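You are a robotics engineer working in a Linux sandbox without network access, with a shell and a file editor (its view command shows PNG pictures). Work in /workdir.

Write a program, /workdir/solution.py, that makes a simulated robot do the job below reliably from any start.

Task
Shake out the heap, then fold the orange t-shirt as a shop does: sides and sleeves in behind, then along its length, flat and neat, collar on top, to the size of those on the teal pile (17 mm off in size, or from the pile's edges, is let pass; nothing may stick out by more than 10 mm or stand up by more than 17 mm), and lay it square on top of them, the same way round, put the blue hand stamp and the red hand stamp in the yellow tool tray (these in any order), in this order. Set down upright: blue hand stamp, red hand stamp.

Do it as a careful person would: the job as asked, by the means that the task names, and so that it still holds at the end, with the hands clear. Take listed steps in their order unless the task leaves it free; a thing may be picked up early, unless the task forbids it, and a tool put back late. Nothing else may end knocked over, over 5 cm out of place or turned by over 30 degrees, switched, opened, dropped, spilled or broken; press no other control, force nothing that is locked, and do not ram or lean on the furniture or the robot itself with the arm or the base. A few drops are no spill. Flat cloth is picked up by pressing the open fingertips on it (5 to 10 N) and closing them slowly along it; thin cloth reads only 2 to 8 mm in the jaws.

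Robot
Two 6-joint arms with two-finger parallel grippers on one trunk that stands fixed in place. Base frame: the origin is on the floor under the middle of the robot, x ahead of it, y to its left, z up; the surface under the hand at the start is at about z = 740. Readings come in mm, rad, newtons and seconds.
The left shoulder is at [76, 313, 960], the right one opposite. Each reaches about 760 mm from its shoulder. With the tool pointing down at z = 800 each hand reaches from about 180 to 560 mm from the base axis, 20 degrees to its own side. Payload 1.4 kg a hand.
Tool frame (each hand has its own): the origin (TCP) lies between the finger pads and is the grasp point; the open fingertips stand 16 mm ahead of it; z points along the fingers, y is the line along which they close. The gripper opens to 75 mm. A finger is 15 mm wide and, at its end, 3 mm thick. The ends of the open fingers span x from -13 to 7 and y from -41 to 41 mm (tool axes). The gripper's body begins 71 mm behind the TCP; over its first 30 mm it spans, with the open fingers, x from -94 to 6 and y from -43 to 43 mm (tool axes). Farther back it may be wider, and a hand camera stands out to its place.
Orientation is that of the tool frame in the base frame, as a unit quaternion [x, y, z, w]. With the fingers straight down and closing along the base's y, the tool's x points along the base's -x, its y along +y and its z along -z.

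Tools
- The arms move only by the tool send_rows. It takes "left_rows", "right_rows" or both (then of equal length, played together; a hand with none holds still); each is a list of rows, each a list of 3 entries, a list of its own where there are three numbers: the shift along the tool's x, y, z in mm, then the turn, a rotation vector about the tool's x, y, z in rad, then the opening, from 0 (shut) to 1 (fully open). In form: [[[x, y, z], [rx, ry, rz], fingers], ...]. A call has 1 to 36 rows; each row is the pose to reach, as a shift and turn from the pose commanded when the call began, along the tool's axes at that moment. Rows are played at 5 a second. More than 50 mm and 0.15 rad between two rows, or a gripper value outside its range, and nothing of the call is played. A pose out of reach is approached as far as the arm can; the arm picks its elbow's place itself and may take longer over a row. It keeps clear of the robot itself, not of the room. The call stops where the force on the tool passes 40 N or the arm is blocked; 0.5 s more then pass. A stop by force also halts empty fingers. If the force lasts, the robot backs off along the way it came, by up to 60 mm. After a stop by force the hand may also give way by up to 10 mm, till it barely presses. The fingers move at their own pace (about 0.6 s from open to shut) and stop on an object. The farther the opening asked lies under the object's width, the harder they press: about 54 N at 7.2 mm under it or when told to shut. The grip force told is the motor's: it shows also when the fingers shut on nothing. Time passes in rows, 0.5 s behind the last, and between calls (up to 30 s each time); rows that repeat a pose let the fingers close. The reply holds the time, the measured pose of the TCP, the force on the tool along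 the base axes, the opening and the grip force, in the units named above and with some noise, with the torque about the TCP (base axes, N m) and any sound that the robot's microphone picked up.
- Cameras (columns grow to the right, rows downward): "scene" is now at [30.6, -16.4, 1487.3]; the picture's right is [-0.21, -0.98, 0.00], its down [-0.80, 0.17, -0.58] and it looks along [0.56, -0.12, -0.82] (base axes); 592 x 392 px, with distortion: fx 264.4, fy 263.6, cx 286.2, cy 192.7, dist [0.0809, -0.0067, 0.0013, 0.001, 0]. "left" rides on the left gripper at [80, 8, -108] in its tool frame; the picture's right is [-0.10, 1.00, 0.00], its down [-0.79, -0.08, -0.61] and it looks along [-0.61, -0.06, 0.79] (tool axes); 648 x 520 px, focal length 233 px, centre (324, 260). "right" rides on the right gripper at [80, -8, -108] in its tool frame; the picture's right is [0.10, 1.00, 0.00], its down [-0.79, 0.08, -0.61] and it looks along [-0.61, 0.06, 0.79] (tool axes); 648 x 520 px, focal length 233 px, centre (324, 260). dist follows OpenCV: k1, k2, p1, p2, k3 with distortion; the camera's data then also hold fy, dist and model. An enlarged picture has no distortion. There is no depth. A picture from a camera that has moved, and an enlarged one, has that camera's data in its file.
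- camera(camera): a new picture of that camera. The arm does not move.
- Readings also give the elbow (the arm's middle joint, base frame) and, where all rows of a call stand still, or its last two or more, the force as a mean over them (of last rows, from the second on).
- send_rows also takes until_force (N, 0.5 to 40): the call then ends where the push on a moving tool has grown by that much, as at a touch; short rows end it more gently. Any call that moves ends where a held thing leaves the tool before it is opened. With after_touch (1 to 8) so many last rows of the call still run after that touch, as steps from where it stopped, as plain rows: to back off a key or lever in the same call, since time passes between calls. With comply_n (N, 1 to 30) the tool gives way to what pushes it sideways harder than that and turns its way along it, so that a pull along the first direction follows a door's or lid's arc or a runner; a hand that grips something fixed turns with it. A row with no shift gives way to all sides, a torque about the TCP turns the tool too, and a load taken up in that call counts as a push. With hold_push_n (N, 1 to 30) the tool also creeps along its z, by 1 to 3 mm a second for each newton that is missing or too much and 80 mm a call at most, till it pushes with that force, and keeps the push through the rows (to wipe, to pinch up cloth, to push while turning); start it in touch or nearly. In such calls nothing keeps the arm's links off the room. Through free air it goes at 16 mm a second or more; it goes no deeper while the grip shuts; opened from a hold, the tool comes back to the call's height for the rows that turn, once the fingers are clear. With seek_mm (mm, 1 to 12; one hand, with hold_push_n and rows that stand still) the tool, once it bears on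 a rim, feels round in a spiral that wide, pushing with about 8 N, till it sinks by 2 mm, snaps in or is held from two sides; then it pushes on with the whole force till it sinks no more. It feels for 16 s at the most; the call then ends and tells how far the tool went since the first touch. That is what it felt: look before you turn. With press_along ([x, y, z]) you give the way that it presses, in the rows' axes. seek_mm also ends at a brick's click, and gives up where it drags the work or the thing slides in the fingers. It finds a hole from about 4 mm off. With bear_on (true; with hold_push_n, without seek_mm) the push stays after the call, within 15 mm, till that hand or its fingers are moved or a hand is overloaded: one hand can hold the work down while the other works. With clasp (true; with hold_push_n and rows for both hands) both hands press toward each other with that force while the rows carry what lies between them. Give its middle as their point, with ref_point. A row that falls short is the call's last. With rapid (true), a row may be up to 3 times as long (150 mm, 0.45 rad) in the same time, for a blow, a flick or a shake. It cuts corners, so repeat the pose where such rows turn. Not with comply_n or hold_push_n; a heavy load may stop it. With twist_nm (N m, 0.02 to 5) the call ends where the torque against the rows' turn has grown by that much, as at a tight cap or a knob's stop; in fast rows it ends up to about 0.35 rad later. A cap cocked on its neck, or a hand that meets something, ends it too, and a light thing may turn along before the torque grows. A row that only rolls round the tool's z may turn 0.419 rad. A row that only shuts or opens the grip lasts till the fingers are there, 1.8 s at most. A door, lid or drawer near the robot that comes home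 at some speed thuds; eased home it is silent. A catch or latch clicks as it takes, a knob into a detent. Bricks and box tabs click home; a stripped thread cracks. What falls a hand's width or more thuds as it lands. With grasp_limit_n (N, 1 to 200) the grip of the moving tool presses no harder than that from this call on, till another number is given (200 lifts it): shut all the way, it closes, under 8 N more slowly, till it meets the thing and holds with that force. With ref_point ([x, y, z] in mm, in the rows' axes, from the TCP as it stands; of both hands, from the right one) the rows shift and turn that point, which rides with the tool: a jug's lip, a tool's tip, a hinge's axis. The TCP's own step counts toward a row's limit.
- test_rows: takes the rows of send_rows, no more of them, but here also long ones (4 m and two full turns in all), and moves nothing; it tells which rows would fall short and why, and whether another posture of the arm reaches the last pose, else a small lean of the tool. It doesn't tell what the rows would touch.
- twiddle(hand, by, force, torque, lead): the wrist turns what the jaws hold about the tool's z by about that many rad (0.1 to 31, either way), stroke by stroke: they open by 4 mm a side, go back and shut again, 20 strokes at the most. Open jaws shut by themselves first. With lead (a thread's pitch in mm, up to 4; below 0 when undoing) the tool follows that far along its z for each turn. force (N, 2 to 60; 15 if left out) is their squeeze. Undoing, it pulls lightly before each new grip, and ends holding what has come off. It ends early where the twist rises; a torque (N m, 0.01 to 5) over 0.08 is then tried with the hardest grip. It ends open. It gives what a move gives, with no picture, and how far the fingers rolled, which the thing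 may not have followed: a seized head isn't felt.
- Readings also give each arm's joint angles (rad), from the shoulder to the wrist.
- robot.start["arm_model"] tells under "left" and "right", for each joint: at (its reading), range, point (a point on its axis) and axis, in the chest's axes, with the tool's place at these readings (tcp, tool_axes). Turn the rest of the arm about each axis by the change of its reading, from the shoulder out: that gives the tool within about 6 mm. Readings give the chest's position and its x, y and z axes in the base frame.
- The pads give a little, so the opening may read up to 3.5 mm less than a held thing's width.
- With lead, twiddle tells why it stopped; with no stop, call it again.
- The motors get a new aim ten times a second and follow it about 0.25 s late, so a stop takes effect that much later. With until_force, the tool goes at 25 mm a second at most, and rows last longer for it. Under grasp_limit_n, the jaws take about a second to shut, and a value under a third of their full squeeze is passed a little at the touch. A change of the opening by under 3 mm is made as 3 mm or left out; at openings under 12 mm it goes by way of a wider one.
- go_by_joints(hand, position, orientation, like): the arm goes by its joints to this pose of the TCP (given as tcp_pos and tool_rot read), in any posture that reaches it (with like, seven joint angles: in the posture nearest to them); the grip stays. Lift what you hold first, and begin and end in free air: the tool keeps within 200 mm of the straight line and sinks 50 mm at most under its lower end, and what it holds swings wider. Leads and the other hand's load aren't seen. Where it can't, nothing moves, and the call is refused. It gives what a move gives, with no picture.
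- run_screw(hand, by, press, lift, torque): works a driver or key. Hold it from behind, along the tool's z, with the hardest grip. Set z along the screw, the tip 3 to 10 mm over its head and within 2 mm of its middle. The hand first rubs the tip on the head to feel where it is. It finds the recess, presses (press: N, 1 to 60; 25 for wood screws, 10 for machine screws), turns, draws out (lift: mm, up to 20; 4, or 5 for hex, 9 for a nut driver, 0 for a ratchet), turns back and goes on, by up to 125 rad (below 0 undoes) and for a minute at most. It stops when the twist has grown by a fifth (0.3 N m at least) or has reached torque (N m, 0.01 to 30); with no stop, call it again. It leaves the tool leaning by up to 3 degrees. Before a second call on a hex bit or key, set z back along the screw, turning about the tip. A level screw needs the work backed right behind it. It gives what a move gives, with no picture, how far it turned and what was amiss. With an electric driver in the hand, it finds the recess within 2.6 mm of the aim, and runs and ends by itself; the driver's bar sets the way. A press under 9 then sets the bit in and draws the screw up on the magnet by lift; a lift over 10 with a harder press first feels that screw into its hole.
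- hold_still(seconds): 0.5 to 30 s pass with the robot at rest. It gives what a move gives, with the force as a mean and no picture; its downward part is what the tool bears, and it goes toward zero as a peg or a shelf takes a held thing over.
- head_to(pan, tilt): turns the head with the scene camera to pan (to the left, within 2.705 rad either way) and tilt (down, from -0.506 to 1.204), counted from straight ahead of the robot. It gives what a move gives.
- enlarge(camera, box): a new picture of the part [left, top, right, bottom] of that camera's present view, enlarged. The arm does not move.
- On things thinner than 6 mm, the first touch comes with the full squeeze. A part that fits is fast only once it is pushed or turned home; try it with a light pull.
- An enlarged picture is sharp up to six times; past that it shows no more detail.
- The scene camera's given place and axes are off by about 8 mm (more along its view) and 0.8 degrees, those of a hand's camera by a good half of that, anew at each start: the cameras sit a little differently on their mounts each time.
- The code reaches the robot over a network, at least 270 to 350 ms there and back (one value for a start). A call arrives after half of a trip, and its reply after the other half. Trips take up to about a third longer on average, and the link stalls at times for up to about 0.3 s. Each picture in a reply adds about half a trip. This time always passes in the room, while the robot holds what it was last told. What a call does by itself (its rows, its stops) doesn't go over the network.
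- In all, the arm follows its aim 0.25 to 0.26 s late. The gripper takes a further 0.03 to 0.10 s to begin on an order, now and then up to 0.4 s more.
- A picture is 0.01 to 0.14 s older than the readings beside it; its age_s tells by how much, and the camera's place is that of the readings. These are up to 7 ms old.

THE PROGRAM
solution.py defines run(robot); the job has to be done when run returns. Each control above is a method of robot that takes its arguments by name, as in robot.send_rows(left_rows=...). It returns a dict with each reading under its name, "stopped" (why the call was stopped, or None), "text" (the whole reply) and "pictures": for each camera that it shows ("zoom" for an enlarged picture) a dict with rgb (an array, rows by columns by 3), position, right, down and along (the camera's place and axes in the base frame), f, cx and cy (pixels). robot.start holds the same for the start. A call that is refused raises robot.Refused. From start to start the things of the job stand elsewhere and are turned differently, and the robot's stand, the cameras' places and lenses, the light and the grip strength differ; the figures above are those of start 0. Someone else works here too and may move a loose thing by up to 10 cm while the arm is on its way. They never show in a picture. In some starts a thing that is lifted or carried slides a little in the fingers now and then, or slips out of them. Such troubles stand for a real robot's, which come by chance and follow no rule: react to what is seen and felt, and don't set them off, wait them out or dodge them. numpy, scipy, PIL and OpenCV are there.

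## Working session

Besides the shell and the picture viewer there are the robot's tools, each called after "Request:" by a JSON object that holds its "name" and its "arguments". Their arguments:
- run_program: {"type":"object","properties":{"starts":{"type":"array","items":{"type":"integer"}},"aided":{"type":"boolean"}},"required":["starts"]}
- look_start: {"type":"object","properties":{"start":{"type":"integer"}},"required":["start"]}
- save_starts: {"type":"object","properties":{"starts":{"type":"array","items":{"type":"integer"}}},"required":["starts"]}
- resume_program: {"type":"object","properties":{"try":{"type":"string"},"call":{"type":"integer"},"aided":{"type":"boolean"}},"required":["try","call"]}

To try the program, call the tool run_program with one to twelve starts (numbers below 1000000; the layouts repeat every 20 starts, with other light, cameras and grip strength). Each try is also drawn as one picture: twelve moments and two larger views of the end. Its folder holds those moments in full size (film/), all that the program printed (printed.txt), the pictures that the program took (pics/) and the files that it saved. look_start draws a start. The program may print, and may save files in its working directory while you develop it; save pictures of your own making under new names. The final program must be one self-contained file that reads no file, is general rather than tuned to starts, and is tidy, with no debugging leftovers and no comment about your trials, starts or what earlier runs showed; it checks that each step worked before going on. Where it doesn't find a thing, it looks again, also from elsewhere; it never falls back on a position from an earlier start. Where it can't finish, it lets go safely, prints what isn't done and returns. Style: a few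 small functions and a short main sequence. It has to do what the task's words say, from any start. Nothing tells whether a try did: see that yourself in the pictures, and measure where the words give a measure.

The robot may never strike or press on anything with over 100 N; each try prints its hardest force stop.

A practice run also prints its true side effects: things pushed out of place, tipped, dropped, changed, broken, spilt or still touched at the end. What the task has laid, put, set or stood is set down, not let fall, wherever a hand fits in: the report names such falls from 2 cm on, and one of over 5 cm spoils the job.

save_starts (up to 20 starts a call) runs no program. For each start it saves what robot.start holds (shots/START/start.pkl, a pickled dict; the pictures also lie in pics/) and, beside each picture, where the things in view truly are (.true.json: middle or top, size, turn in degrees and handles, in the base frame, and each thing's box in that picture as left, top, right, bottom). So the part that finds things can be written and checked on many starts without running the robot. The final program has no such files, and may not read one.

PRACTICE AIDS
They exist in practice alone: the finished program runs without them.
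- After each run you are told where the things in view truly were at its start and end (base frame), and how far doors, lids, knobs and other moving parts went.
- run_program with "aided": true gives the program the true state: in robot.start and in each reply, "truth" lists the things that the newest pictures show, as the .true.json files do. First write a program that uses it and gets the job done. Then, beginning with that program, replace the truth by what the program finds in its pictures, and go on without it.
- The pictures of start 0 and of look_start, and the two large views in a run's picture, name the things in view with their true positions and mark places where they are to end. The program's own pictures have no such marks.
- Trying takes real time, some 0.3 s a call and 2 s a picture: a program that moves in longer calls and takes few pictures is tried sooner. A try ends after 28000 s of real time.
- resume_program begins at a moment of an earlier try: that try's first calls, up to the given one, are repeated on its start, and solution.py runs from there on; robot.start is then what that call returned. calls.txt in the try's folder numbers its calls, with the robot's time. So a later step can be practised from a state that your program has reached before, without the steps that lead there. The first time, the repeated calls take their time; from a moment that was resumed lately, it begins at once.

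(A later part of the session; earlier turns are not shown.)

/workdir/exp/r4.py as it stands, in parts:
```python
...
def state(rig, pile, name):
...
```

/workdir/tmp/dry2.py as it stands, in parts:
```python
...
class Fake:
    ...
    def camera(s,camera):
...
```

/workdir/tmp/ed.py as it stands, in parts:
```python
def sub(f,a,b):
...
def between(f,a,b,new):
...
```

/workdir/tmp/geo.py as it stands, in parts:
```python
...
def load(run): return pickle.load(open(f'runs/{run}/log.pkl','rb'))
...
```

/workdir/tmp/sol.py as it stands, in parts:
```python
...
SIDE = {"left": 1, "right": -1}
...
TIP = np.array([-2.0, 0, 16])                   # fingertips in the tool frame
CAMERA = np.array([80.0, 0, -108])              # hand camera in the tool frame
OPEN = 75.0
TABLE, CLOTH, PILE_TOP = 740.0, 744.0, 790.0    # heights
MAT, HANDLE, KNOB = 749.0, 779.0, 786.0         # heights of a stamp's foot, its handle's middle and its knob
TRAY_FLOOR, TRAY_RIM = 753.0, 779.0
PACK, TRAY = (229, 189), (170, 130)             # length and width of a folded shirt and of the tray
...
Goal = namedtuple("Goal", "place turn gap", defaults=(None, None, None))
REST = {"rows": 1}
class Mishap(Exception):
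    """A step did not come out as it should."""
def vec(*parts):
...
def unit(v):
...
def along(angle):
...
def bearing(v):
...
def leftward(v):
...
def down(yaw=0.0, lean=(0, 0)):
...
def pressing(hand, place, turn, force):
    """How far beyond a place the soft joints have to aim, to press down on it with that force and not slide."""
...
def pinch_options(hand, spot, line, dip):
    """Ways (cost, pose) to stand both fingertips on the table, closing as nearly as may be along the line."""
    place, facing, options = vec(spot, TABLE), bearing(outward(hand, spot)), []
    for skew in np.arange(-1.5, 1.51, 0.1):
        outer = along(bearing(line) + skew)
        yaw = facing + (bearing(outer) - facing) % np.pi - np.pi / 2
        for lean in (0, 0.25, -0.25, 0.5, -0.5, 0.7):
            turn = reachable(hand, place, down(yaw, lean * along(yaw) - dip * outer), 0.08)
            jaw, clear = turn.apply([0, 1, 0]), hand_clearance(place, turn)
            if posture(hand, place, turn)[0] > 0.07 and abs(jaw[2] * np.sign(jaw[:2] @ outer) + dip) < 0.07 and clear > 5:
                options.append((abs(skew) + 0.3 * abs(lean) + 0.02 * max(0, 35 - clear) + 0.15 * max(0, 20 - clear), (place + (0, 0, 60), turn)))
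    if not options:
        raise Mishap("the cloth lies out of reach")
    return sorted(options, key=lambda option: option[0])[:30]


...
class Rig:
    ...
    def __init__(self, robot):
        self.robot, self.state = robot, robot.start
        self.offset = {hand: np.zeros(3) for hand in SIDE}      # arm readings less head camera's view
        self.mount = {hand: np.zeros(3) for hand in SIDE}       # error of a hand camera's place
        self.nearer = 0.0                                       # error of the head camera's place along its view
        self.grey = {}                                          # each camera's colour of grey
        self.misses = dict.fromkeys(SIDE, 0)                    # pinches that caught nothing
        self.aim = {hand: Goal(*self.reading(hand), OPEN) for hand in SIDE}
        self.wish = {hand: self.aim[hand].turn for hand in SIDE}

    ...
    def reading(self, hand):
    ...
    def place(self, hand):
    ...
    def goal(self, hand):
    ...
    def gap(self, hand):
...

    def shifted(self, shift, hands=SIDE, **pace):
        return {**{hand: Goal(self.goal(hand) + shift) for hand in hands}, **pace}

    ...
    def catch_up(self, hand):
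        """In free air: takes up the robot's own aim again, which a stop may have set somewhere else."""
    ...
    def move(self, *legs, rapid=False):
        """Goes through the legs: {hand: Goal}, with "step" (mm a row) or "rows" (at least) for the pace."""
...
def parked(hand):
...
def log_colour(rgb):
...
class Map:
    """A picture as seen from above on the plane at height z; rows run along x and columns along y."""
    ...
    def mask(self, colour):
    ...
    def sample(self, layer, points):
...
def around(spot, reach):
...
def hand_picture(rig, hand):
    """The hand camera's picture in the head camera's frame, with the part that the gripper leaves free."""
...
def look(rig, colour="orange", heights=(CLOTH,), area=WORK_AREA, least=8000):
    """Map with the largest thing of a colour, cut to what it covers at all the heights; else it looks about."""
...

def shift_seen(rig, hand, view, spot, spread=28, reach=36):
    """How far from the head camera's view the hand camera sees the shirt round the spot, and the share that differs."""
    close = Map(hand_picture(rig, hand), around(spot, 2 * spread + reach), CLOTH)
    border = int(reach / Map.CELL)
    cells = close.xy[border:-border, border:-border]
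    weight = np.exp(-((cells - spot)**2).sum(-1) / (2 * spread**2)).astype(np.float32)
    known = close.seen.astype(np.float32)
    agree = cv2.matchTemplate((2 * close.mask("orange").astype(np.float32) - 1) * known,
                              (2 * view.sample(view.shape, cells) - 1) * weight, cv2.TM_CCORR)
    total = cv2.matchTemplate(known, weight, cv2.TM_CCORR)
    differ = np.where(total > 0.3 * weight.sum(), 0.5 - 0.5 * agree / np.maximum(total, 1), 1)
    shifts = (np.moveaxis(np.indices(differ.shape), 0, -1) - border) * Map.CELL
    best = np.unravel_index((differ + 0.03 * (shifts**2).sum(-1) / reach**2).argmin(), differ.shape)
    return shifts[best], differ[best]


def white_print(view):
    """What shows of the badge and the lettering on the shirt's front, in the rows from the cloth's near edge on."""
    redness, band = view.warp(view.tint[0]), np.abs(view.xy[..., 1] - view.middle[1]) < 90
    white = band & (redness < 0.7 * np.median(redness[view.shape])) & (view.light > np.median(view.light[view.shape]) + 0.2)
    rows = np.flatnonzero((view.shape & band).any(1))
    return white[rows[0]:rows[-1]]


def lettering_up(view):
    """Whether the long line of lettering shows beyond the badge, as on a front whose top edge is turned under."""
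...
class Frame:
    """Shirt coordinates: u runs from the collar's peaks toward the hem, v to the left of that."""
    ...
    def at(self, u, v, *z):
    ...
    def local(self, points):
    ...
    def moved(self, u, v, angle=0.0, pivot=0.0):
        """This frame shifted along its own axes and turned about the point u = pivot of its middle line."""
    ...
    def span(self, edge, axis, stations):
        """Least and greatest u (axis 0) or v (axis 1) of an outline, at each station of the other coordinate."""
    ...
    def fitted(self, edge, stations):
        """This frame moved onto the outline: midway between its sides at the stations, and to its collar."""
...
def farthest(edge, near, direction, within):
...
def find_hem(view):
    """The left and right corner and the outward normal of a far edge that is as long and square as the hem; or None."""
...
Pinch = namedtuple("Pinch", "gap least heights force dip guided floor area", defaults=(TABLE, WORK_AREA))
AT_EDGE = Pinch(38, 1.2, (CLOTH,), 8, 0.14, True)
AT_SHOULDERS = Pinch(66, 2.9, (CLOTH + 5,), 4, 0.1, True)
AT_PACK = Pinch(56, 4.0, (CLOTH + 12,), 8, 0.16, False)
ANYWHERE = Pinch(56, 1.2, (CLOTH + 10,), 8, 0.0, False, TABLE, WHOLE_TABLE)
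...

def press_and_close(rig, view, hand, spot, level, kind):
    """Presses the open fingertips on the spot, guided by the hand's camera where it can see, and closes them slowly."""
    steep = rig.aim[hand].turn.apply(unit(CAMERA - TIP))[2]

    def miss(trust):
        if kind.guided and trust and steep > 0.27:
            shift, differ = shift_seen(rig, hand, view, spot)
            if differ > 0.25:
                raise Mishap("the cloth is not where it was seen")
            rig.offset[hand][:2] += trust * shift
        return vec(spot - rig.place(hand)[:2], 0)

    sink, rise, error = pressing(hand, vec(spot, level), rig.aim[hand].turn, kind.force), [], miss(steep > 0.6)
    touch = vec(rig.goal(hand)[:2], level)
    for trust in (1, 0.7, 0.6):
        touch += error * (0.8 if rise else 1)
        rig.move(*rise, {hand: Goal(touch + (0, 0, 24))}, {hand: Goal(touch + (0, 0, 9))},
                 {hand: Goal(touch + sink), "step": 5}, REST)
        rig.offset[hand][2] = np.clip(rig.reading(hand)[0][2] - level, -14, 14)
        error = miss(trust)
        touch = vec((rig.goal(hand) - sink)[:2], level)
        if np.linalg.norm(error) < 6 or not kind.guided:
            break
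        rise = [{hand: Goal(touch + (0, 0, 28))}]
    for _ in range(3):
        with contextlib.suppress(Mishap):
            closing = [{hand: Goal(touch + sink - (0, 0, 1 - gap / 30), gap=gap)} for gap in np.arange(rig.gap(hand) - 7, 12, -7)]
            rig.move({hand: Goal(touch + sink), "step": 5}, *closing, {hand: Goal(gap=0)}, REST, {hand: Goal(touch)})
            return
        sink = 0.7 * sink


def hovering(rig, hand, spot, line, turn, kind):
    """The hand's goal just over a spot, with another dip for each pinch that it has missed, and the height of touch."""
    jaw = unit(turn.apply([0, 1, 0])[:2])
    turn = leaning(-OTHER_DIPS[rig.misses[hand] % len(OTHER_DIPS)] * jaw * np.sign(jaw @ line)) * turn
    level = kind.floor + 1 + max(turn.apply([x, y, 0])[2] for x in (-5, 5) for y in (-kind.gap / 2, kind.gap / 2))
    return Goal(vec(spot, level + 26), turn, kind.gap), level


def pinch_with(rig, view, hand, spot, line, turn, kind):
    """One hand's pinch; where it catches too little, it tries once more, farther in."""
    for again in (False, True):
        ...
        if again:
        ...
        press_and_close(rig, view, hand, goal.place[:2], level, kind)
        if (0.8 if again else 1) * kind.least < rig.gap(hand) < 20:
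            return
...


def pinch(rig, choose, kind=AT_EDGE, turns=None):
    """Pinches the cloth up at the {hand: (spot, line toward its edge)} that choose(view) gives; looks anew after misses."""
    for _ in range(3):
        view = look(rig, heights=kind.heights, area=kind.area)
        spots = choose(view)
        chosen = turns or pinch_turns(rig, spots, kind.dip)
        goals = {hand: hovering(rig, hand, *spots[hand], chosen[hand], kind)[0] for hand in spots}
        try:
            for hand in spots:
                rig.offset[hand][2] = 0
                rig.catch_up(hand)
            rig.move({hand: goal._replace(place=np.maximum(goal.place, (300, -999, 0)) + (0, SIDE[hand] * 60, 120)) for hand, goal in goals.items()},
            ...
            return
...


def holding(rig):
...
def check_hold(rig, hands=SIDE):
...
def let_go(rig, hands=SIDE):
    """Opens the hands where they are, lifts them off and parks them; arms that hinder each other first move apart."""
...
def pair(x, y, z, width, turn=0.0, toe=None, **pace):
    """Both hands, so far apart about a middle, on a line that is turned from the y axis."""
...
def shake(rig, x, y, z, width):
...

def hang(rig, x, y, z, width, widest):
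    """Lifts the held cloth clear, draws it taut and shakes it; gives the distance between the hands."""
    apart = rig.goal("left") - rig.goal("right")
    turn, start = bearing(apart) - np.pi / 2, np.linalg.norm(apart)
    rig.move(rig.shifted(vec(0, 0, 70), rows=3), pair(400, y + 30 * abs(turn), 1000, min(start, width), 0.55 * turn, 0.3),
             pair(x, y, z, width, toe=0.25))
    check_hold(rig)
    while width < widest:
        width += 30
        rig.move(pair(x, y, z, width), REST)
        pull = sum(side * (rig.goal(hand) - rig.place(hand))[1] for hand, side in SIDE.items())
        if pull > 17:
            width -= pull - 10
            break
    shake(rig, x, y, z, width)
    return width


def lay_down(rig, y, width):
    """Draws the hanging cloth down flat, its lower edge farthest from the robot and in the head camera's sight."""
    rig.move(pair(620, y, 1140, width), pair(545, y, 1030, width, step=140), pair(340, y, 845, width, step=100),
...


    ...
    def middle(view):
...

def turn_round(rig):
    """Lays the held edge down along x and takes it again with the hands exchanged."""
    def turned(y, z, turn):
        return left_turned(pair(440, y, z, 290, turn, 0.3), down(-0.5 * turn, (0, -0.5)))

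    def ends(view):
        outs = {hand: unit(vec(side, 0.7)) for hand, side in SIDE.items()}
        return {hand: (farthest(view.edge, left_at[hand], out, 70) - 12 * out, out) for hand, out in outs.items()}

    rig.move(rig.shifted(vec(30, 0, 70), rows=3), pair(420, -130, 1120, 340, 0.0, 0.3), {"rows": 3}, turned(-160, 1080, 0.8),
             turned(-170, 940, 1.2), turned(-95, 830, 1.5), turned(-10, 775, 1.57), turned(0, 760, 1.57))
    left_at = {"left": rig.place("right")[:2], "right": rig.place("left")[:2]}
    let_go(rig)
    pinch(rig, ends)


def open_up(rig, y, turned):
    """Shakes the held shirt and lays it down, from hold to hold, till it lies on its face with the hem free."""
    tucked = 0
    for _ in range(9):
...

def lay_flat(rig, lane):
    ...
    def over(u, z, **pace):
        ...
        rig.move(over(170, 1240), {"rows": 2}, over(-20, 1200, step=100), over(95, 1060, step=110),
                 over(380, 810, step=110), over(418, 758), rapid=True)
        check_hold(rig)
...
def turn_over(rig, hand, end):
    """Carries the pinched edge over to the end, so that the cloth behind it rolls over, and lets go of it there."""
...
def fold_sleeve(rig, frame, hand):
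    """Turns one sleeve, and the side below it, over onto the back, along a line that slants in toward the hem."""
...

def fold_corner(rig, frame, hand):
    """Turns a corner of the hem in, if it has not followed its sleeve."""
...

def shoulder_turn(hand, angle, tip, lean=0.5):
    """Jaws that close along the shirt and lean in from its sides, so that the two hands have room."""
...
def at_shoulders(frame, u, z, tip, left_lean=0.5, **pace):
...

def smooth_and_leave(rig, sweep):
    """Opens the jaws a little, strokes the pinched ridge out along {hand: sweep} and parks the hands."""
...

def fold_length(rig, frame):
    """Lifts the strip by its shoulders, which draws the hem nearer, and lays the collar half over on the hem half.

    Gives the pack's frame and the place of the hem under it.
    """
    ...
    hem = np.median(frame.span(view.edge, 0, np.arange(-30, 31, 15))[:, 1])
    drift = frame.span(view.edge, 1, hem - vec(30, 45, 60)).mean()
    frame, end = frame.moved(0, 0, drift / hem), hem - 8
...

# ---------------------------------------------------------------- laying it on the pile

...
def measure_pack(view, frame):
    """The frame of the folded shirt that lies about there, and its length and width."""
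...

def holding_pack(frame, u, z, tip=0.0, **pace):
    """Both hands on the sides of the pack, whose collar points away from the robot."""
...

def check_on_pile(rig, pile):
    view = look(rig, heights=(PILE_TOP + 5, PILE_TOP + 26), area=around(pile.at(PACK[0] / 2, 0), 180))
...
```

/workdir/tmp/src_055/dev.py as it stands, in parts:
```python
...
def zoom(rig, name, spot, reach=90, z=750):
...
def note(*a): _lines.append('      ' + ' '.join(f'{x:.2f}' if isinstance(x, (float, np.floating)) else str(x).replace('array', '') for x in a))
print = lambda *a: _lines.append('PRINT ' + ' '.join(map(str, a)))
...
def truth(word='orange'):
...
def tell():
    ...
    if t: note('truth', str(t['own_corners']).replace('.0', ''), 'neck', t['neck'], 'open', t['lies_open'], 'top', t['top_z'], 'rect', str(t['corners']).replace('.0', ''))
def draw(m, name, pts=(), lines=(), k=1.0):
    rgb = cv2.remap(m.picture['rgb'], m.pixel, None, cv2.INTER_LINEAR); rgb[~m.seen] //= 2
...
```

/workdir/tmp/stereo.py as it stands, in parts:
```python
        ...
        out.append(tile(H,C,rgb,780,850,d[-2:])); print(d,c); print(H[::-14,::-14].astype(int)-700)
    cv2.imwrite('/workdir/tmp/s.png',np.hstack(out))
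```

```bash
cd /workdir && cat tmp/ed.py && cp -r src src_056 && cat > tmp/e61.py <<'EOF'
import sys; sys.path.insert(0,'tmp')
from ed import *
A,B,C,D,F=['src/'+n+'.py' for n in ('a_core','b_see','c_shake','d_fold','f_main')]
sub(A,"for lean in (0, 0.25, -0.25, 0.5, -0.5, 0.7):","for lean in (0, 0.25, -0.25, 0.5, -0.5):")
sub(A,'''        self.mount = {hand''','''        self.found = {hand: [] for hand in SIDE}                # these offsets, where a hand's camera saw well
        self.mount = {hand''')
sub(A,'''    def shifted(self''','''    def usual_offset(self, hand):
        return np.median(self.found[hand] or [self.offset[hand][:2]], 0)

    def sight(self, hand):
        """The direction from the fingertips to the hand's camera."""
        return self.aim[hand].turn.apply(unit(CAMERA - TIP))

    def shifted(self''')
between(B,'def shift_seen','def white_print','''def shift_seen(rig, hand, view, spot, spread=28, reach=36):
    """How far from the head camera's view the hand camera sees the shirt round the spot, and the share that differs.

    Table that raised cloth may hide counts less, and so does a match far from the hand's usual offset.
    """
    close, sight = Map(hand_picture(rig, hand), around(spot, 2 * spread + reach), CLOTH), rig.sight(hand)
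    border = int(reach / Map.CELL)
    cells = close.xy[border:-border, border:-border]
    cloth, *raised = [view.sample(view.shape, cells + z * sight[:2] / sight[2]) for z in range(0, 25, 3)]
    weight = np.exp(-((cells - spot)**2).sum(-1) / (2 * spread**2)) * np.where((np.max(raised, 0) > 0.5) & (cloth < 0.5), 0.3, 1)
    weight, known = weight.astype(np.float32), close.seen.astype(np.float32)
    agree = cv2.matchTemplate((2 * close.mask("orange").astype(np.float32) - 1) * known, (2 * cloth - 1) * weight, cv2.TM_CCORR)
    total = cv2.matchTemplate(known, weight, cv2.TM_CCORR)
    differ = np.where(total > 0.3 * weight.sum(), 0.5 - 0.5 * agree / np.maximum(total, 1), 1)
    shifts = (np.moveaxis(np.indices(differ.shape), 0, -1) - border) * Map.CELL
    unusual = ((rig.offset[hand][:2] + shifts - rig.usual_offset(hand))**2).sum(-1) / reach**2
    doubt = 0.03 if not rig.found[hand] else 0.1 if sight[2] > STEEP else 0.25
    best = np.unravel_index((differ + doubt * unusual).argmin(), differ.shape)
    note("register", hand, shifts[best], "differ", f"{differ[best]:.3f}", "offset", rig.offset[hand], "hand off spot", rig.place(hand)[:2] - spot - shifts[best])  #dbg
    draw(close, "reg" + hand[0], [spot + shifts[best], rig.place(hand)], [view.edge + shifts[best]], 2)  #dbg
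    return shifts[best], differ[best]


''')
sub(A,'''OPEN = 75.0
''','''OPEN = 75.0
STEEP, GRAZING = 0.55, 0.27                     # sines of a hand camera's view: a good one, the least of use
''')
between(C,'def press_and_close','def hovering','''def press_and_close(rig, view, hand, spot, level, kind):
    """Presses the open fingertips on the spot, guided by the hand's camera where it can see, and closes them slowly."""
    slope = rig.sight(hand)[2] * kind.guided

    def miss(trust):
        if trust and slope > GRAZING:
            shift, differ = shift_seen(rig, hand, view, spot)
            if differ < 0.25:
                rig.offset[hand][:2] += trust * shift
            elif slope > STEEP:
                rig.found[hand], rig.offset[hand] = rig.found[hand][:-1], np.zeros(3)
                raise Mishap("the cloth is not where it was seen")
        return vec(spot - rig.place(hand)[:2], 0)

    def sink(force):
        return pressing(hand, vec(spot, level), rig.aim[hand].turn, force)

    rise, error = [], miss(slope > STEEP)
    touch = vec(rig.goal(hand)[:2], level)
    for trust in (1, 0.7, 0.6):
        touch += error * (0.8 if rise else 1)
        rig.move(*rise, {hand: Goal(touch + (0, 0, 24))}, {hand: Goal(touch + (0, 0, 9))},
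                 {hand: Goal(touch + sink(kind.force)), "step": 5}, REST)
        push = rig.state[hand + "_wrist_force"][2]
        if push > 3:
            rig.offset[hand][2] = np.clip(rig.reading(hand)[0][2] - level, -5, 5)
        error = miss(trust)
        touch = vec((rig.goal(hand) - sink(kind.force))[:2], level)
        if np.linalg.norm(error) < 6 or not kind.guided:
            break
        rise = [{hand: Goal(touch + (0, 0, 28))}]
    for share in (1, 0.7, 0.5):
        deep = touch + share * sink(kind.force + 0.7 * np.clip(kind.force - push, -4, 6))
        with contextlib.suppress(Mishap):
            closing = [{hand: Goal(deep - (0, 0, 1 - gap / 30), gap=gap)} for gap in np.arange(rig.gap(hand) - 7, 12, -7)]
            rig.move({hand: Goal(deep), "step": 5}, *closing, {hand: Goal(gap=0)}, REST, {hand: Goal(touch)})
            note("pinched", hand, "miss", error[:2], "z", rig.place(hand)[2], "gap", rig.gap(hand), "offset", rig.offset[hand], "view", rig.sight(hand)[2], "knack", rig.misses[hand], "push", push)  #dbg
            break
    if slope > STEEP and hand in holding(rig):
        rig.found[hand].append(rig.offset[hand][:2].copy())


''')
sub(C,"AT_SHOULDERS = Pinch(66, 2.9, (CLOTH + 5,), 4, 0.1, True)","AT_SHOULDERS = Pinch(66, 2.9, (CLOTH + 5,), 7, 0.1, True)")
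sub(C,"AT_PACK = Pinch(56, 4.0,","AT_PACK = Pinch(60, 5.0,")
sub(C,"if (0.8 if again else 1) * kind.least","if (0.88 if again else 1) * kind.least")
sub(C,'''        spots = choose(view)
        chosen''','''        spots = choose(view)
        rig.offset.update({hand: vec(rig.usual_offset(hand), 0) for hand in spots})
        chosen''')
sub(C,'''                rig.offset[hand][2] = 0
                rig.catch_up(hand)''','''                rig.catch_up(hand)''')
between(C,'def hang','def lay_down','''def hang(rig, x, y, z, width, widest):
    """Lifts the held cloth clear, draws it taut and shakes it; gives the distance between the hands."""
    apart = rig.goal("left") - rig.goal("right")
    turn, start = bearing(apart) - np.pi / 2, np.linalg.norm(apart)
    width = max(240, min(start + 60, width))
    rig.move(rig.shifted(vec(0, 0, 70), rows=3), pair(400, y + 30 * abs(turn), 1000, min(start, width), 0.55 * turn, 0.3),
             pair(x, y, z, width, toe=0.25))
    check_hold(rig)
    while width < widest:
        width += 30
        rig.move(pair(x, y, z, width), REST)
        pull = sum(side * (rig.goal(hand) - rig.place(hand))[1] for hand, side in SIDE.items())
        if pull > 17:
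            width -= pull - 10
            break
    shake(rig, x, y, z, width)
    return width


''')
sub(C,"over(380, 810, step=110), over(418, 758), rapid=True)","over(380, 810, step=110), over(418, 758, rows=3), rapid=True)")
EOF
python3 tmp/e61.py; sed -n 1,200p tmp/dry2.py; grep -n -B3 -A6 "STOP\|stopped in" runs/056_start66/log.txt | cut -c1-250 | head -50
```

```text
def sub(f,a,b):
    f='/workdir/src/'+f; s=open(f).read(); assert a in s,(f,a[:60]); open(f,'w').write(s.replace(a,b))
def between(f,a,b,new):
    f='/workdir/src/'+f; s=open(f).read(); i=s.index(a); j=s.index(b,i) if b else len(s); open(f,'w').write(s[:i]+new+s[j:])
"""kinematic stand-in for the new library"""
import sys, pickle, json, numpy as np, builtins, os
sys.path.insert(0,'/workdir'); os.makedirs('/tmp/dry',exist_ok=True); os.chdir('/tmp/dry')
import solution as S
from scipy.spatial.transform import Rotation as Rot
class Fake:
    Refused=ValueError
    def __init__(s,n):
        s.start=pickle.load(open(f'/workdir/shots/{n}/start.pkl','rb')); s.o=dict(s.start); s.t=0; s.calls=0
        s.o['text']=''; s.o['stopped']=None; s.o['truth']=json.load(open(f'/workdir/shots/{n}/pics/000_scene.true.json'))['things']
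        s.o['pictures']={**s.o['pictures'],'zoom':s.o['pictures']['scene']}
    def out(s):
        s.calls+=1; o=dict(s.o); o['time']=round(s.t,1); return o
    def camera(s,camera):
        o=s.out()
        if camera!='scene':
            p=dict(o['pictures'][camera]); R0=Rot.from_quat(s.start[camera+'_tool_rot']); R=Rot.from_quat(s.o[camera+'_tool_rot'])*R0.inv()
            p['position']=R.apply(p['position']-s.start[camera+'_tcp_pos'])+s.o[camera+'_tcp_pos']
            for k in ('right','down','along'): p[k]=R.apply(p[k])
            o['pictures']={camera:p}
        return o
    def send_rows(s,rapid=False,**k):
        path={h:[(np.array(s.o[h+'_tcp_pos'])+Rot.from_quat(s.o[h+'_tool_rot']).apply(S.TIP),Rot.from_quat(s.o[h+'_tool_rot']))]*37 for h in S.SIDE}
        bad=[]
        for h in S.SIDE:
            rows=k.get(h+'_rows')
            if not rows: continue
            p=np.array(s.o[h+'_tcp_pos']); r=Rot.from_quat(s.o[h+'_tool_rot']); a=np.zeros(3); w=Rot.identity(); f=3 if rapid else 1
            for i,(d,v,g) in enumerate(rows):
                d=np.array(d); v=Rot.from_rotvec(v)
                if np.linalg.norm(d-a)>50*f or (w.inv()*v).magnitude()>0.15*f: print('ROW TOO LONG',h,i,np.linalg.norm(d-a),(w.inv()*v).magnitude())
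                a,w=d,v; q=p+r.apply(d); R=r*v; tip=q+R.apply(S.TIP)
                path[h][i]=(tip,R); n=i+1
                c=S.hand_clearance(tip,R); m=S.posture(h,tip,R)[0]
                if c<5 or m<0.0: bad.append((round(m,2),round(c),h,i,tip.round(0)))
            s.o[h+'_tcp_pos']=q.tolist(); s.o[h+'_tool_rot']=R.as_quat().tolist(); s.o[h+'_finger_gap']=max(g*75,getattr(s,'thick',1.8))
        if bad: print('call',s.calls+1,len(bad),'rows; worst',min(bad,key=lambda b:min(b[0],b[1]/100)))
        cl=[S.arm_clearance(path['left'][i],path['right'][i]) for i in range(n)]
        if min(cl)<0: i=int(np.argmin(cl)); print('call',s.calls+1,'row',i,'ARMS',round(min(cl)),path['left'][i][0].round(0),path['right'][i][0].round(0))
        s.o['left_mean force']=s.o['right_mean force']=[0,0,5]
        s.t+=0.9+0.2*n; return s.out()
    def __getattr__(s,n):
        if n=='thick': raise AttributeError
        return lambda **k: s.out()
if __name__=='__main__':
    for n in sys.argv[1:]:
        f=Fake(int(n)); S._lines.clear(); S.run(f); print(n,'t',f.t,S._lines[-1][-600:])
138-[65|41] send_rows real 18s t=149.3 
139-        l goal [ 340.  111. 1250.] z [ 0.6 -0.4 -0.6] err [-5.7 -5.3  5. ] F [-0.9 -0.2 -1.9] gap 2.0
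140-        r goal [ 340. -189. 1250.] z [ 0.7  0.3 -0.6] err [-3.6  2.1 -8.1] F [-1.   0.8 -2.5] gap 2.5
141:[66|42] send_rows real 21s t=153.1 ['stopped in row 14 (right hand): the force on the tool passed its limit at 40 N (the readings are from after the stop); the commanded pose is now the measured one']
142-        l goal [643. 133. 758.] z [ 0.5 -0.1 -0.9] err [-25.8  -9.2  40.5] F [ 3.8 -1.1 -0.5] gap 2.0
143-        r goal [ 671. -166.  758.] z [ 0.6  0.1 -0.8] err [-25.3   9.7  52.4] F [-3.1 -1.2 -0.1] gap 2.5
144:PRINT Starting the shirt again: a move was stopped in row 14 (right hand): the force on the tool passed its limit at 40 N (the readings are from after the stop); the commanded pose is now the measured one
145-[67|43] send_rows real 10s t=157.8 
146-        l goal [310. 540. 965.] z [ 0.2  0.2 -1. ] err [-2.  -0.7  7.4] F [ 0.   0.4 -0.8] gap 75.0
147-        r goal [ 305. -400.  965.] z [ 0.3 -0.1 -1. ] err [ 5.8 -2.5 12.3] F [0.9 0.5 0.7] gap 75.0
148-      truth [[668, 137, 744], [635, -178, 747], [309, -236, 743], [355, 203, 746]] neck [231.0, 0.0, 743.0] open 0.97 top 764.00 rect [[642, -173, 750], [668, 137, 744], [311, 192, 744], [306, -245, 744]]
149-      catch up right [ 5.8 -2.5 12.3]
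150-[70|44] send_rows real 2s t=162.7 Traceback (most recent call last):
  File "/workdir/tmp/e61.py", line 4, in <module>
    sub(A,"for lean in (0, 0.25, -0.25, 0.5, -0.5, 0.7):","for lean in (0, 0.25, -0.25, 0.5, -0.5):")
    ~~~^^^^^^^^^^^^^^^^^^^^^^^^^^^^^^^^^^^^^^^^^^^^^^^^^^^^^^^^^^^^^^^^^^^^^^^^^^^^^^^^^^^^^^^^^^^^^^
  File "/workdir/tmp/ed.py", line 2, in sub
    f='/workdir/src/'+f; s=open(f).read(); assert a in s,(f,a[:60]); open(f,'w').write(s.replace(a,b))
                           ~~~~^^^
FileNotFoundError: [Errno 2] No such file or directory: '/workdir/src/src/a_core.py'
```

```bash
cd /workdir && sed -i "s|'src/'+n+'.py'|n+'.py'|" tmp/e61.py && python3 tmp/e61.py && cat > tmp/e62.py <<'EOF'
import sys; sys.path.insert(0,'tmp')
from ed import *
A,B,C,D,F=[n+'.py' for n in ('a_core','b_see','c_shake','d_fold','f_main')]
between(C,'def turn_round','def open_up','''def turn_round(rig):
    """Lays the held edge down along x and takes it again with the hands exchanged."""
    def turned(y, z, share):
        leg = pair(425, y, z, 340 - 100 * share, 1.75 * share)
        return {"left": Goal(leg["left"].place, down(-0.3 - 0.5 * share, (0, -0.8 * share))),
                "right": Goal(leg["right"].place, down(0.3 + 0.8 * share, share * vec(-0.15, 0.2)))}

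    def ends(view):
        outs = {hand: unit(vec(side, 0.7)) for hand, side in SIDE.items()}
        return {hand: (farthest(view.edge, left_at[hand], out, 70) - 12 * out, out) for hand, out in outs.items()}

    rig.move(rig.shifted(vec(30, 0, 70), rows=3), turned(-130, 1120, 0), {"rows": 3}, turned(-160, 1080, 0.45),
             turned(-170, 940, 0.7), turned(-95, 830, 0.92), turned(-10, 775, 1), turned(0, 760, 1))
    left_at = {"left": rig.place("right")[:2], "right": rig.place("left")[:2]}
    let_go(rig)
    pinch(rig, ends)


''')
between(D,'def fold_corner','def shoulder_turn','''def fold_corner(rig, frame, hand, across):
    """Turns a corner of the hem in, if it has not followed its sleeve; the middle lies so far across from the other side."""
    side = SIDE[hand]
    view = look(rig, heights=AT_SHOULDERS.heights)
    hem = np.median(frame.span(view.edge, 0, vec(-20, 0, 20))[:, 1])
    frame = frame.moved(0, side * (across + np.median((side * frame.span(view.edge, 1, hem - vec(30, 45, 60))).min(1))))
    out, near = side * frame.axes[1], frame.at(400, side * 130)
    note("corner", hand, frame.local(farthest(view.edge, near, out, 90)), hem, frame.origin); draw(view, "corner")  #dbg
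    if side * frame.local(farthest(view.edge, near, out, 90))[1] > 116:
        pinch(rig, lambda view: {hand: (farthest(view.edge, near, out, 90) - 11 * out, out)})
        turn_over(rig, hand, frame.at(hem - 12, side * (88 - np.linalg.norm(rig.place(hand)[:2] - frame.at(hem, side * 88)))))


def fold_sides(rig, frame):
    """Turns in both sleeves and sides; gives the strip's frame."""
    for hand, across in (("left", 163), ("right", 92)):
        fold_sleeve(rig, frame, hand)
        fold_corner(rig, frame, hand, across)
    view = look(rig, heights=AT_SHOULDERS.heights)
    frame = frame.fitted(view.edge, np.arange(60, 341, 20))
    sides = frame.span(view.edge, 1, np.arange(50, 391, 20))
    draw(view, "strip", [frame.at(0, 0), frame.at(436, 0)]); tell(); note("strip", frame.origin, frame.angle, "\\n", sides.T.round(0)); zoom(rig, "z_strip", frame.at(220, 0), 250)  #dbg
    if np.abs(sides).max() > 112 or not 168 < np.median(np.diff(sides)) < 204:
        raise Mishap("the sides of the shirt are not folded in to the pile's width")
    return frame


''')
between(D,'def smooth_and_leave','def fold_length','')
sub(D,'''    Gives the pack's frame and the place of the hem under it.''','''    Gives the pack's frame and the two ends of the hem under it.''')
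between(D,'    drift = frame.span','# ---------------------------------------------------------------- laying','''    sides = np.median(frame.span(view.edge, 1, hem - vec(20, 30, 40)), 0)
    draw(view, "raised", [frame.at(hem, v) for v in sides]); tell(); note("raised hem", hem, "sides", sides); zoom(rig, "z_raised", frame.at(130, 0), 200)  #dbg
    ends, frame, end = np.array([frame.at(hem, v) for v in sides]), frame.moved(0, 0, sides.mean() / hem), hem + 8
    end = hem + VARIANT["end"]  #dbg
    rig.move(at_shoulders(frame, -10, 900, 0.1))
    rig.move(*[at_shoulders(frame, *stage, step=140) for stage in ((end - 140, 900, 0), (end - 45, 840, -0.3), (end, 776, -0.55))],
             REST, rapid=True)
    check_hold(rig)
    note("fold end", end, [(frame.local(rig.place(hand)[:2]), round(rig.place(hand)[2])) for hand in SIDE]); zoom(rig, "z_over", frame.at(hem - 80, 0), 160)  #dbg
    stroke = vec(50 * frame.axes[0], 0)
    rig.move({hand: Goal(gap=26) for hand in SIDE}, rig.shifted(stroke, rows=4),
             {hand: Goal(rig.goal(hand) + 1.1 * stroke + (0, side * 26, 140)) for hand, side in SIDE.items()},
             {hand: parked(hand) for hand in SIDE})
    return frame.moved(end + 55, 0, np.pi), ends


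''')
between(D,'def holding_pack',None,'''def holding_pack(frame, u, z, roll=0.75, **pace):
    """Both hands on the sides of the pack, whose collar points away from the robot, with the fingers leaning inward."""
    angle = frame.angle - np.pi
    return {**{hand: Goal(frame.at(u, -side * 68, z), down(angle, -roll * side * leftward(along(angle))))
               for hand, side in SIDE.items()}, **pace}


def lift_pack(rig, frame, hem):
    """Pinches all layers just inside the hem's ends and lifts the pack; gives its length and width and where it is held."""
    length = width = grip = None

    def sides(view):
        nonlocal frame, length, width, grip
        frame, length, width = measure_pack(view, frame)
        under = frame.local(hem)
        grip = np.clip(under[:, 0].mean() + 22, 55, 105)
        note("grip", grip, "hem at", under.ravel(), "size", length, width)  #dbg
        left, right = np.clip(np.median(frame.span(view.edge, 1, grip + vec(-10, 0, 10)), 0), under[:, 1].min() - 5, under[:, 1].max() + 5)
        return {"left": (frame.at(grip, left + 21), -frame.axes[1]), "right": (frame.at(grip, right - 21), frame.axes[1])}

    pinch(rig, sides, AT_PACK)
    rig.move(*[holding_pack(frame, *stage) for stage in ((grip + 4, 790, 0.3), (grip + 30, 850, 0.4), (150, 915, 0.5), (150, 1030, 0.5))])
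    check_hold(rig)
    return length, width, grip


def on_pile(rig, pile):
    return look(rig, heights=(PILE_TOP + 5, PILE_TOP + 26), area=around(pile.at(PACK[0] / 2, 0), 180))


def off_square(rig, pile, length, width):
    """How the pack lies off the pile, by its fold and its left side: along, across and turned."""
    view, vs = on_pile(rig, pile), np.arange(-50, 51, 10)
    side, fold = pile.span(view.edge, 1, np.arange(130, 191, 6))[:, 0], pile.span(view.edge, 0, vs)[:, 1]
    draw(view, "land", [pile.at(u, v) for u in (0, 229) for v in (-94, 94)] + [rig.place(h) for h in SIDE], [view.edge], k=2); note("land:", np.median(fold) - (PACK[0] + length - 5) / 2, np.median(side) + width / 2, "turned", -stats.theilslopes(fold, vs)[0], "side", side.round(0), "fold", fold.round(0), [(pile.local(rig.place(hand)[:2]), round(rig.place(hand)[2])) for hand in SIDE]); square()  #dbg
    return np.median(fold) - (PACK[0] + length - 5) / 2, np.median(side) + width / 2, -stats.theilslopes(fold, vs)[0]


def lay_on_pile(rig, pile, length, width, grip):
    """Lays the pack on the pile, a little too near, anew if it lies askew; then draws it into place and lets go."""
    frame = pile
    rig.move(holding_pack(frame, 140, 1030, step=35))
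    for attempt in range(3):
        rig.move(holding_pack(frame, 225, 1000, step=35), REST)
        rig.move(*[holding_pack(frame, grip + u, z, step=25) for u, z in ((115, 915), (75, 872), (45, 842), (18, 812))], REST)
        check_hold(rig)
        u, v, turned = off_square(rig, pile, length, width)
        if attempt == 2 or max(-2 * u, abs(v), 100 * abs(turned)) < 7 + 2 * attempt:
            break
        rig.move(holding_pack(frame, grip + 30, 880, step=25), holding_pack(frame, grip + 50, 990, step=30))
        frame = frame.moved(max(0, 10 - u), -0.9 * v, -0.6 * np.clip(turned, -0.15, 0.15), 160)
    for _ in range(3):
        if u > 3:
            frame = frame.moved(-min(u - 1, 20), -0.5 * v)
            rig.move(holding_pack(frame, grip + 18, 808, rows=3), REST)
            u, v, _ = off_square(rig, pile, length, width)
    back = {hand: rig.aim[hand].turn.apply([0, 0, -1]) for hand in SIDE}
    rig.move({hand: Goal(rig.goal(hand) + (0, 0, 6), gap=36) for hand in SIDE}, REST)
    rig.move({**{hand: Goal(rig.goal(hand) + 55 * back[hand] * (1, 1, 0.3)) for hand in SIDE}, "rows": 5},
             {hand: Goal(rig.goal(hand) + 90 * back[hand] + (0, 0, 60)) for hand in SIDE}, {hand: parked(hand) for hand in SIDE})


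def pat_flat(rig, pile):
    """Pats the shirt on the pile down with the left hand's open fingertips."""
    legs = [{"left": Goal(pile.at(90, 0, 950), gap=52)}]
    for u, v in ((85, -50), (85, 50), (145, 50), (145, -50), (200, -50), (200, 50)):
        spot = pile.at(u, v, PILE_TOP + 10)
        over = {"left": Goal(spot + (0, 0, 62), down(pile.angle - np.pi))}
        legs += [over, {"left": Goal(spot + (0, 0, 30))}, {"left": Goal(spot + pressing("left", spot, over["left"].turn, 10)), "step": 14}, over]
    rig.move(*legs, {"left": Goal(pile.at(150, 0, 950))}, {"left": parked("left")})


def check_on_pile(rig, pile):
    view = look(rig, heights=(PILE_TOP + 14,), area=around(pile.at(PACK[0] / 2, 0), 180))
    points = pile.local(view.edge)
    off = vec(np.percentile(points, 1, 0), np.percentile(points, 99, 0)) - (0, -PACK[1] / 2, PACK[0], PACK[1] / 2)
    draw(view, "final", [pile.at(u, v) for u in (0, 229) for v in (-94, 94)], [view.edge], k=2); tell(); note("final", off, pile.span(view.edge, 0, np.arange(-70, 71, 14)).T.round(0), "\\n", pile.span(view.edge, 1, np.arange(40, 191, 15)).T.round(0)); zoom(rig, "z_final", pile.at(115, 0), 150, 790); square()  #dbg
    if np.abs(off).max() > 40:
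        raise Mishap("the shirt does not lie square on the pile")

''')
sub(F,'''    check_on_pile(rig, pile)''','''    on_pile(rig, pile); square(); zoom(rig, "z_left", pile.at(115, 0), 150, 790)  #dbg
    pat_flat(rig, pile)
    check_on_pile(rig, pile)''')
sub('dev.py','def draw(','''def square():
    t, p = truth(), truth('teal')
    if not t or not p: return
    a = np.radians(p['yaw']) - np.pi / 2; true = Frame(vec(p['centre'][:2]) - 114.5 * along(a), a)
    note('square', [true.local(vec(c[:2])).round().astype(int).tolist() for c in t['corners']], 'neck', true.local(vec(t['neck'][:2])).round(), 'z', t['centre'][2], 'top', t['top_z'])
def draw(''')
EOF
python3 tmp/e62.py && grep -n "on_pile" src/*.py | cut -c1-140; cat tmp/lint.py | head -30
```

```text
src/c_shake.py:208:    on_pile = (np.abs(pile.local(spot) - (PACK[0] / 2, 0)) < np.add(PACK, 50) / 2).all()
src/c_shake.py:209:    kind = ANYWHERE._replace(floor=PILE_TOP, heights=(PILE_TOP + 15,)) if on_pile else ANYWHERE
src/d_fold.py:143:def on_pile(rig, pile):
src/d_fold.py:149:    view, vs = on_pile(rig, pile), np.arange(-50, 51, 10)
src/d_fold.py:155:def lay_on_pile(rig, pile, length, width, grip):
src/d_fold.py:189:def check_on_pile(rig, pile):
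src/f_main.py:11:    lay_on_pile(rig, pile, *lift_pack(rig, frame, hem))
src/f_main.py:12:    on_pile(rig, pile); square(); zoom(rig, "z_left", pile.at(115, 0), 150, 790)  #dbg
src/f_main.py:14:    check_on_pile(rig, pile)
import ast,builtins,sys,re
src=open('/workdir/solution.py').read(); t=ast.parse(src)
defined=set(dir(builtins)); 
for n in ast.walk(t):
    if isinstance(n,(ast.FunctionDef,ast.ClassDef)): defined.add(n.name)
    elif isinstance(n,ast.Name) and isinstance(n.ctx,ast.Store): defined.add(n.id)
    elif isinstance(n,ast.arg): defined.add(n.arg)
    elif isinstance(n,ast.alias): defined.add((n.asname or n.name).split('.')[0])
    elif isinstance(n,ast.ExceptHandler) and n.name: defined.add(n.name)
used={n.id for n in ast.walk(t) if isinstance(n,ast.Name) and isinstance(n.ctx,ast.Load)}|{n.attr for n in ast.walk(t) if isinstance(n,ast.Attribute)}
print('undefined',{n.id for n in ast.walk(t) if isinstance(n,ast.Name) and isinstance(n.ctx,ast.Load)}-defined)
print('unused',defined-set(dir(builtins))-used)
```

```bash
cd /workdir && sed -i 's/^def on_pile(rig, pile):/def seen_on_pile(rig, pile):/; s/view, vs = on_pile(/view, vs = seen_on_pile(/' src/d_fold.py && sed -i 's/^    on_pile(rig, pile);/    seen_on_pile(rig, pile);/' src/f_main.py && python3 build.py final && cp solution.py tmp/sol.py && cat > tmp/k6.py <<'EOF'
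import sys,re,glob,pickle,os; sys.path.insert(0,'tmp')
from sol import *
class Fake(Rig):
    def __init__(s): pass
    def call(s,name,**k): return s.reply
out=[]
for d in sorted(glob.glob('runs/05[3456]_start*')):
    try: L=pickle.load(open(d+'/log.pkl','rb')); S=pickle.load(open(d+'/rig.pkl','rb'))
    except Exception as e: continue
    ns=[int(os.path.basename(f)[:3]) for f in sorted(glob.glob(d+'/*_laid.png'))]
    keys=[k for k in S if k!='scene']
    rig=Fake(); vars(rig).update(pickle.loads(S[max(keys)])[0]); rig.scene=S['scene']
    for n in ns:
        rig.reply=L[n][1]
        try: view=look(rig)
        except Exception: continue
        hem=find_hem(view)
        if not hem: continue
        rgb=cv2.remap(view.picture['rgb'],view.pixel,None,1)
        band=np.abs(view.xy[...,1]-view.middle[1])<90; rows=np.flatnonzero((view.shape&band).any(1))
        out.append(dict(run=d[5:],n=n,rgb=rgb[rows[0]:rows[-1]],white=white_print(view),old=lettering_up(view),mid=int((view.middle[1]-view.origin[1])/1.5)))
pickle.dump(out,open('tmp/laid.pkl','wb')); print(len(out))
EOF
time python3 tmp/k6.py; cat > tmp/k7.py <<'EOF'
import pickle,numpy as np,cv2
from scipy import ndimage
O=pickle.load(open('tmp/laid.pkl','rb')); tiles=[]
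for o in O:
    w=o['white']
    if w.sum()<15: continue
    im=o['rgb'].copy(); im[w]=(0,255,255)
    t=np.zeros((150,160,3),np.uint8); c=im[:150,max(0,o['mid']-80):o['mid']+80]; t[:c.shape[0],:c.shape[1]]=c
    t=np.ascontiguousarray(t[::-1,::-1,::-1]); cv2.putText(t,f"{o['run'][1:3]}_{o['run'][9:]} {o['n']} {'UP' if o['old'] else ''}",(2,12),0,0.42,(255,255,255),1); tiles.append(t)
print(len(tiles))
while len(tiles)%10: tiles.append(tiles[0]*0)
cv2.imwrite('tmp/s.png',np.vstack([np.hstack(tiles[i:i+10]) for i in range(0,len(tiles),10)]))
EOF
python3 tmp/k7.py
```

```text
72
57
real	0m21.845s
user	0m17.600s
sys	0m2.152s
```

View /workdir/tmp/s.png

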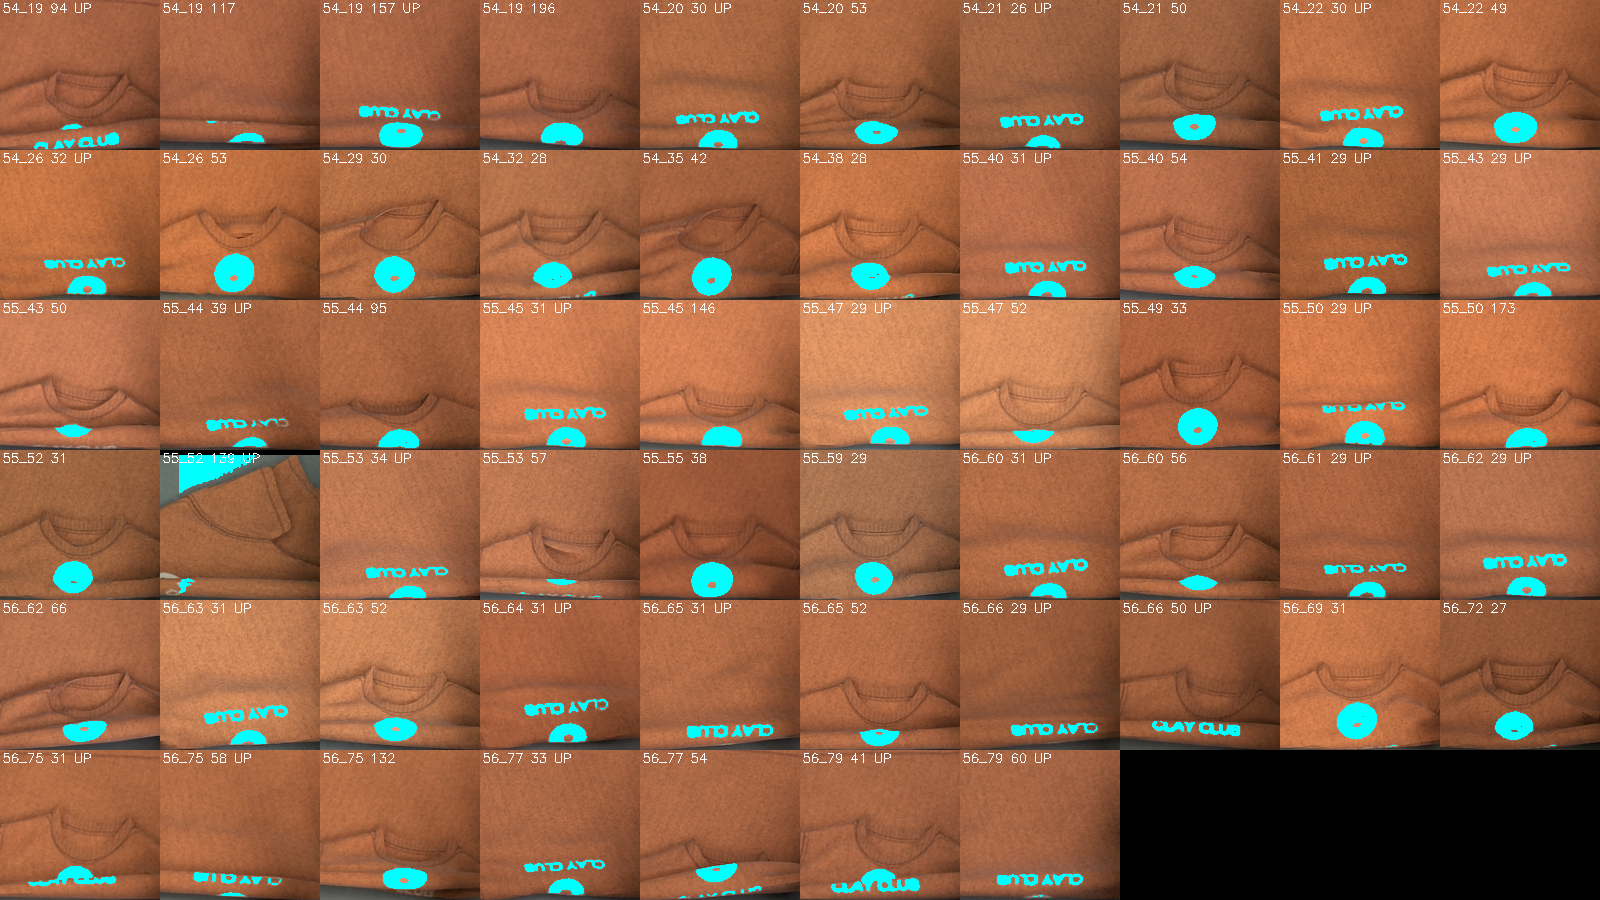

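```bash
cd /workdir && cat > tmp/k8.py <<'EOF'
import sys,pickle,numpy as np,cv2; sys.path.insert(0,'tmp')
from sol import *
O=pickle.load(open('tmp/laid.pkl','rb')); res=[]
for o in O:
    w=o['white']; rows=np.flatnonzero(w.sum(1)>4)
    if len(rows)==0: continue
    light=log_colour(o['rgb'])[1]
    seams=ndimage.grey_closing(light,(5,5))-light
    cols=np.flatnonzero(w[rows[rows>rows[-1]-20]].any(0)); mid=int(cols.mean())
    z=seams[rows[-1]+4:rows[-1]+56,max(0,mid-45):mid+45]
    res.append((np.percentile(z,97),np.percentile(z,97)/np.percentile(z,70),o['run'][1:3]+'_'+o['run'][9:],o['n'],o['old']))
for r in sorted(res): print('%.3f %.1f %s %d %s'%r,end=' | ')
EOF
python3 tmp/k8.py
```

```text
Traceback (most recent call last):
  File "/workdir/tmp/k8.py", line 11, in <module>
    res.append((np.percentile(z,97),np.percentile(z,97)/np.percentile(z,70),o['run'][1:3]+'_'+o['run'][9:],o['n'],o['old']))
                ~~~~~~~~~~~~~^^^^^^
IndexError: index -1 is out of bounds for axis 0 with size 0
```

```bash
cd /workdir && sed -i 's/^    res.append/    if z.size: res.append/' tmp/k8.py && python3 tmp/k8.py
```

```text
0.042 2.5 55_43 29 True | 0.043 2.5 54_20 30 True | 0.043 2.4 54_21 26 True | 0.043 2.8 56_66 29 True | 0.043 2.6 54_19 117 False | 0.044 2.5 55_45 31 True | 0.046 2.5 54_19 157 True | 0.046 2.8 56_75 58 True | 0.046 2.6 56_65 31 True | 0.046 2.5 55_47 29 True | 0.046 2.6 56_64 31 True | 0.046 2.4 55_40 31 True | 0.047 2.8 54_22 30 True | 0.048 2.5 56_63 31 True | 0.048 2.3 56_79 60 True | 0.049 2.5 56_62 29 True | 0.050 2.3 55_41 29 True | 0.051 2.5 55_50 29 True | 0.051 2.4 55_53 34 True | 0.051 2.5 56_77 33 True | 0.051 2.5 56_60 31 True | 0.052 2.6 54_26 32 True | 0.052 2.4 55_44 39 True | 0.052 2.4 56_61 29 True | 0.084 3.7 56_77 54 False | 0.102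 3.8 56_79 41 True | 0.103 4.4 56_75 132 False | 0.104 4.4 56_75 31 True | 0.106 4.5 56_66 50 True | 0.109 4.8 55_45 146 False | 0.111 4.7 54_19 196 False | 0.113 4.0 56_69 31 False | 0.114 4.5 55_44 95 False | 0.116 4.2 55_47 52 False | 0.118 5.1 55_55 38 False | 0.119 4.2 55_40 54 False | 0.124 4.1 54_21 50 False | 0.128 4.5 54_35 42 False | 0.130 4.5 54_38 28 False | 0.130 4.7 54_20 53 False | 0.131 5.0 54_26 53 False | 0.134 4.7 54_32 28 False | 0.135 4.0 54_22 49 False | 0.135 3.9 56_63 52 False | 0.137 4.0 55_52 31 False | 0.138 3.9 55_49 33 False | 0.142 5.1 56_65 52 False | 0.143 5.3 55_50 173 False | 0.144 4.4 55_59 29 False | 0.145 5.4 55_43 50 False | 0.145 4.5 54_19 94 True | 0.152 4.0 56_60 56 False | 0.154 4.7 55_53 57 False | 0.156 4.6 54_29 30 False | 0.158 4.9 56_62 66 False | 0.163 3.9 56_72 27 False | 
```

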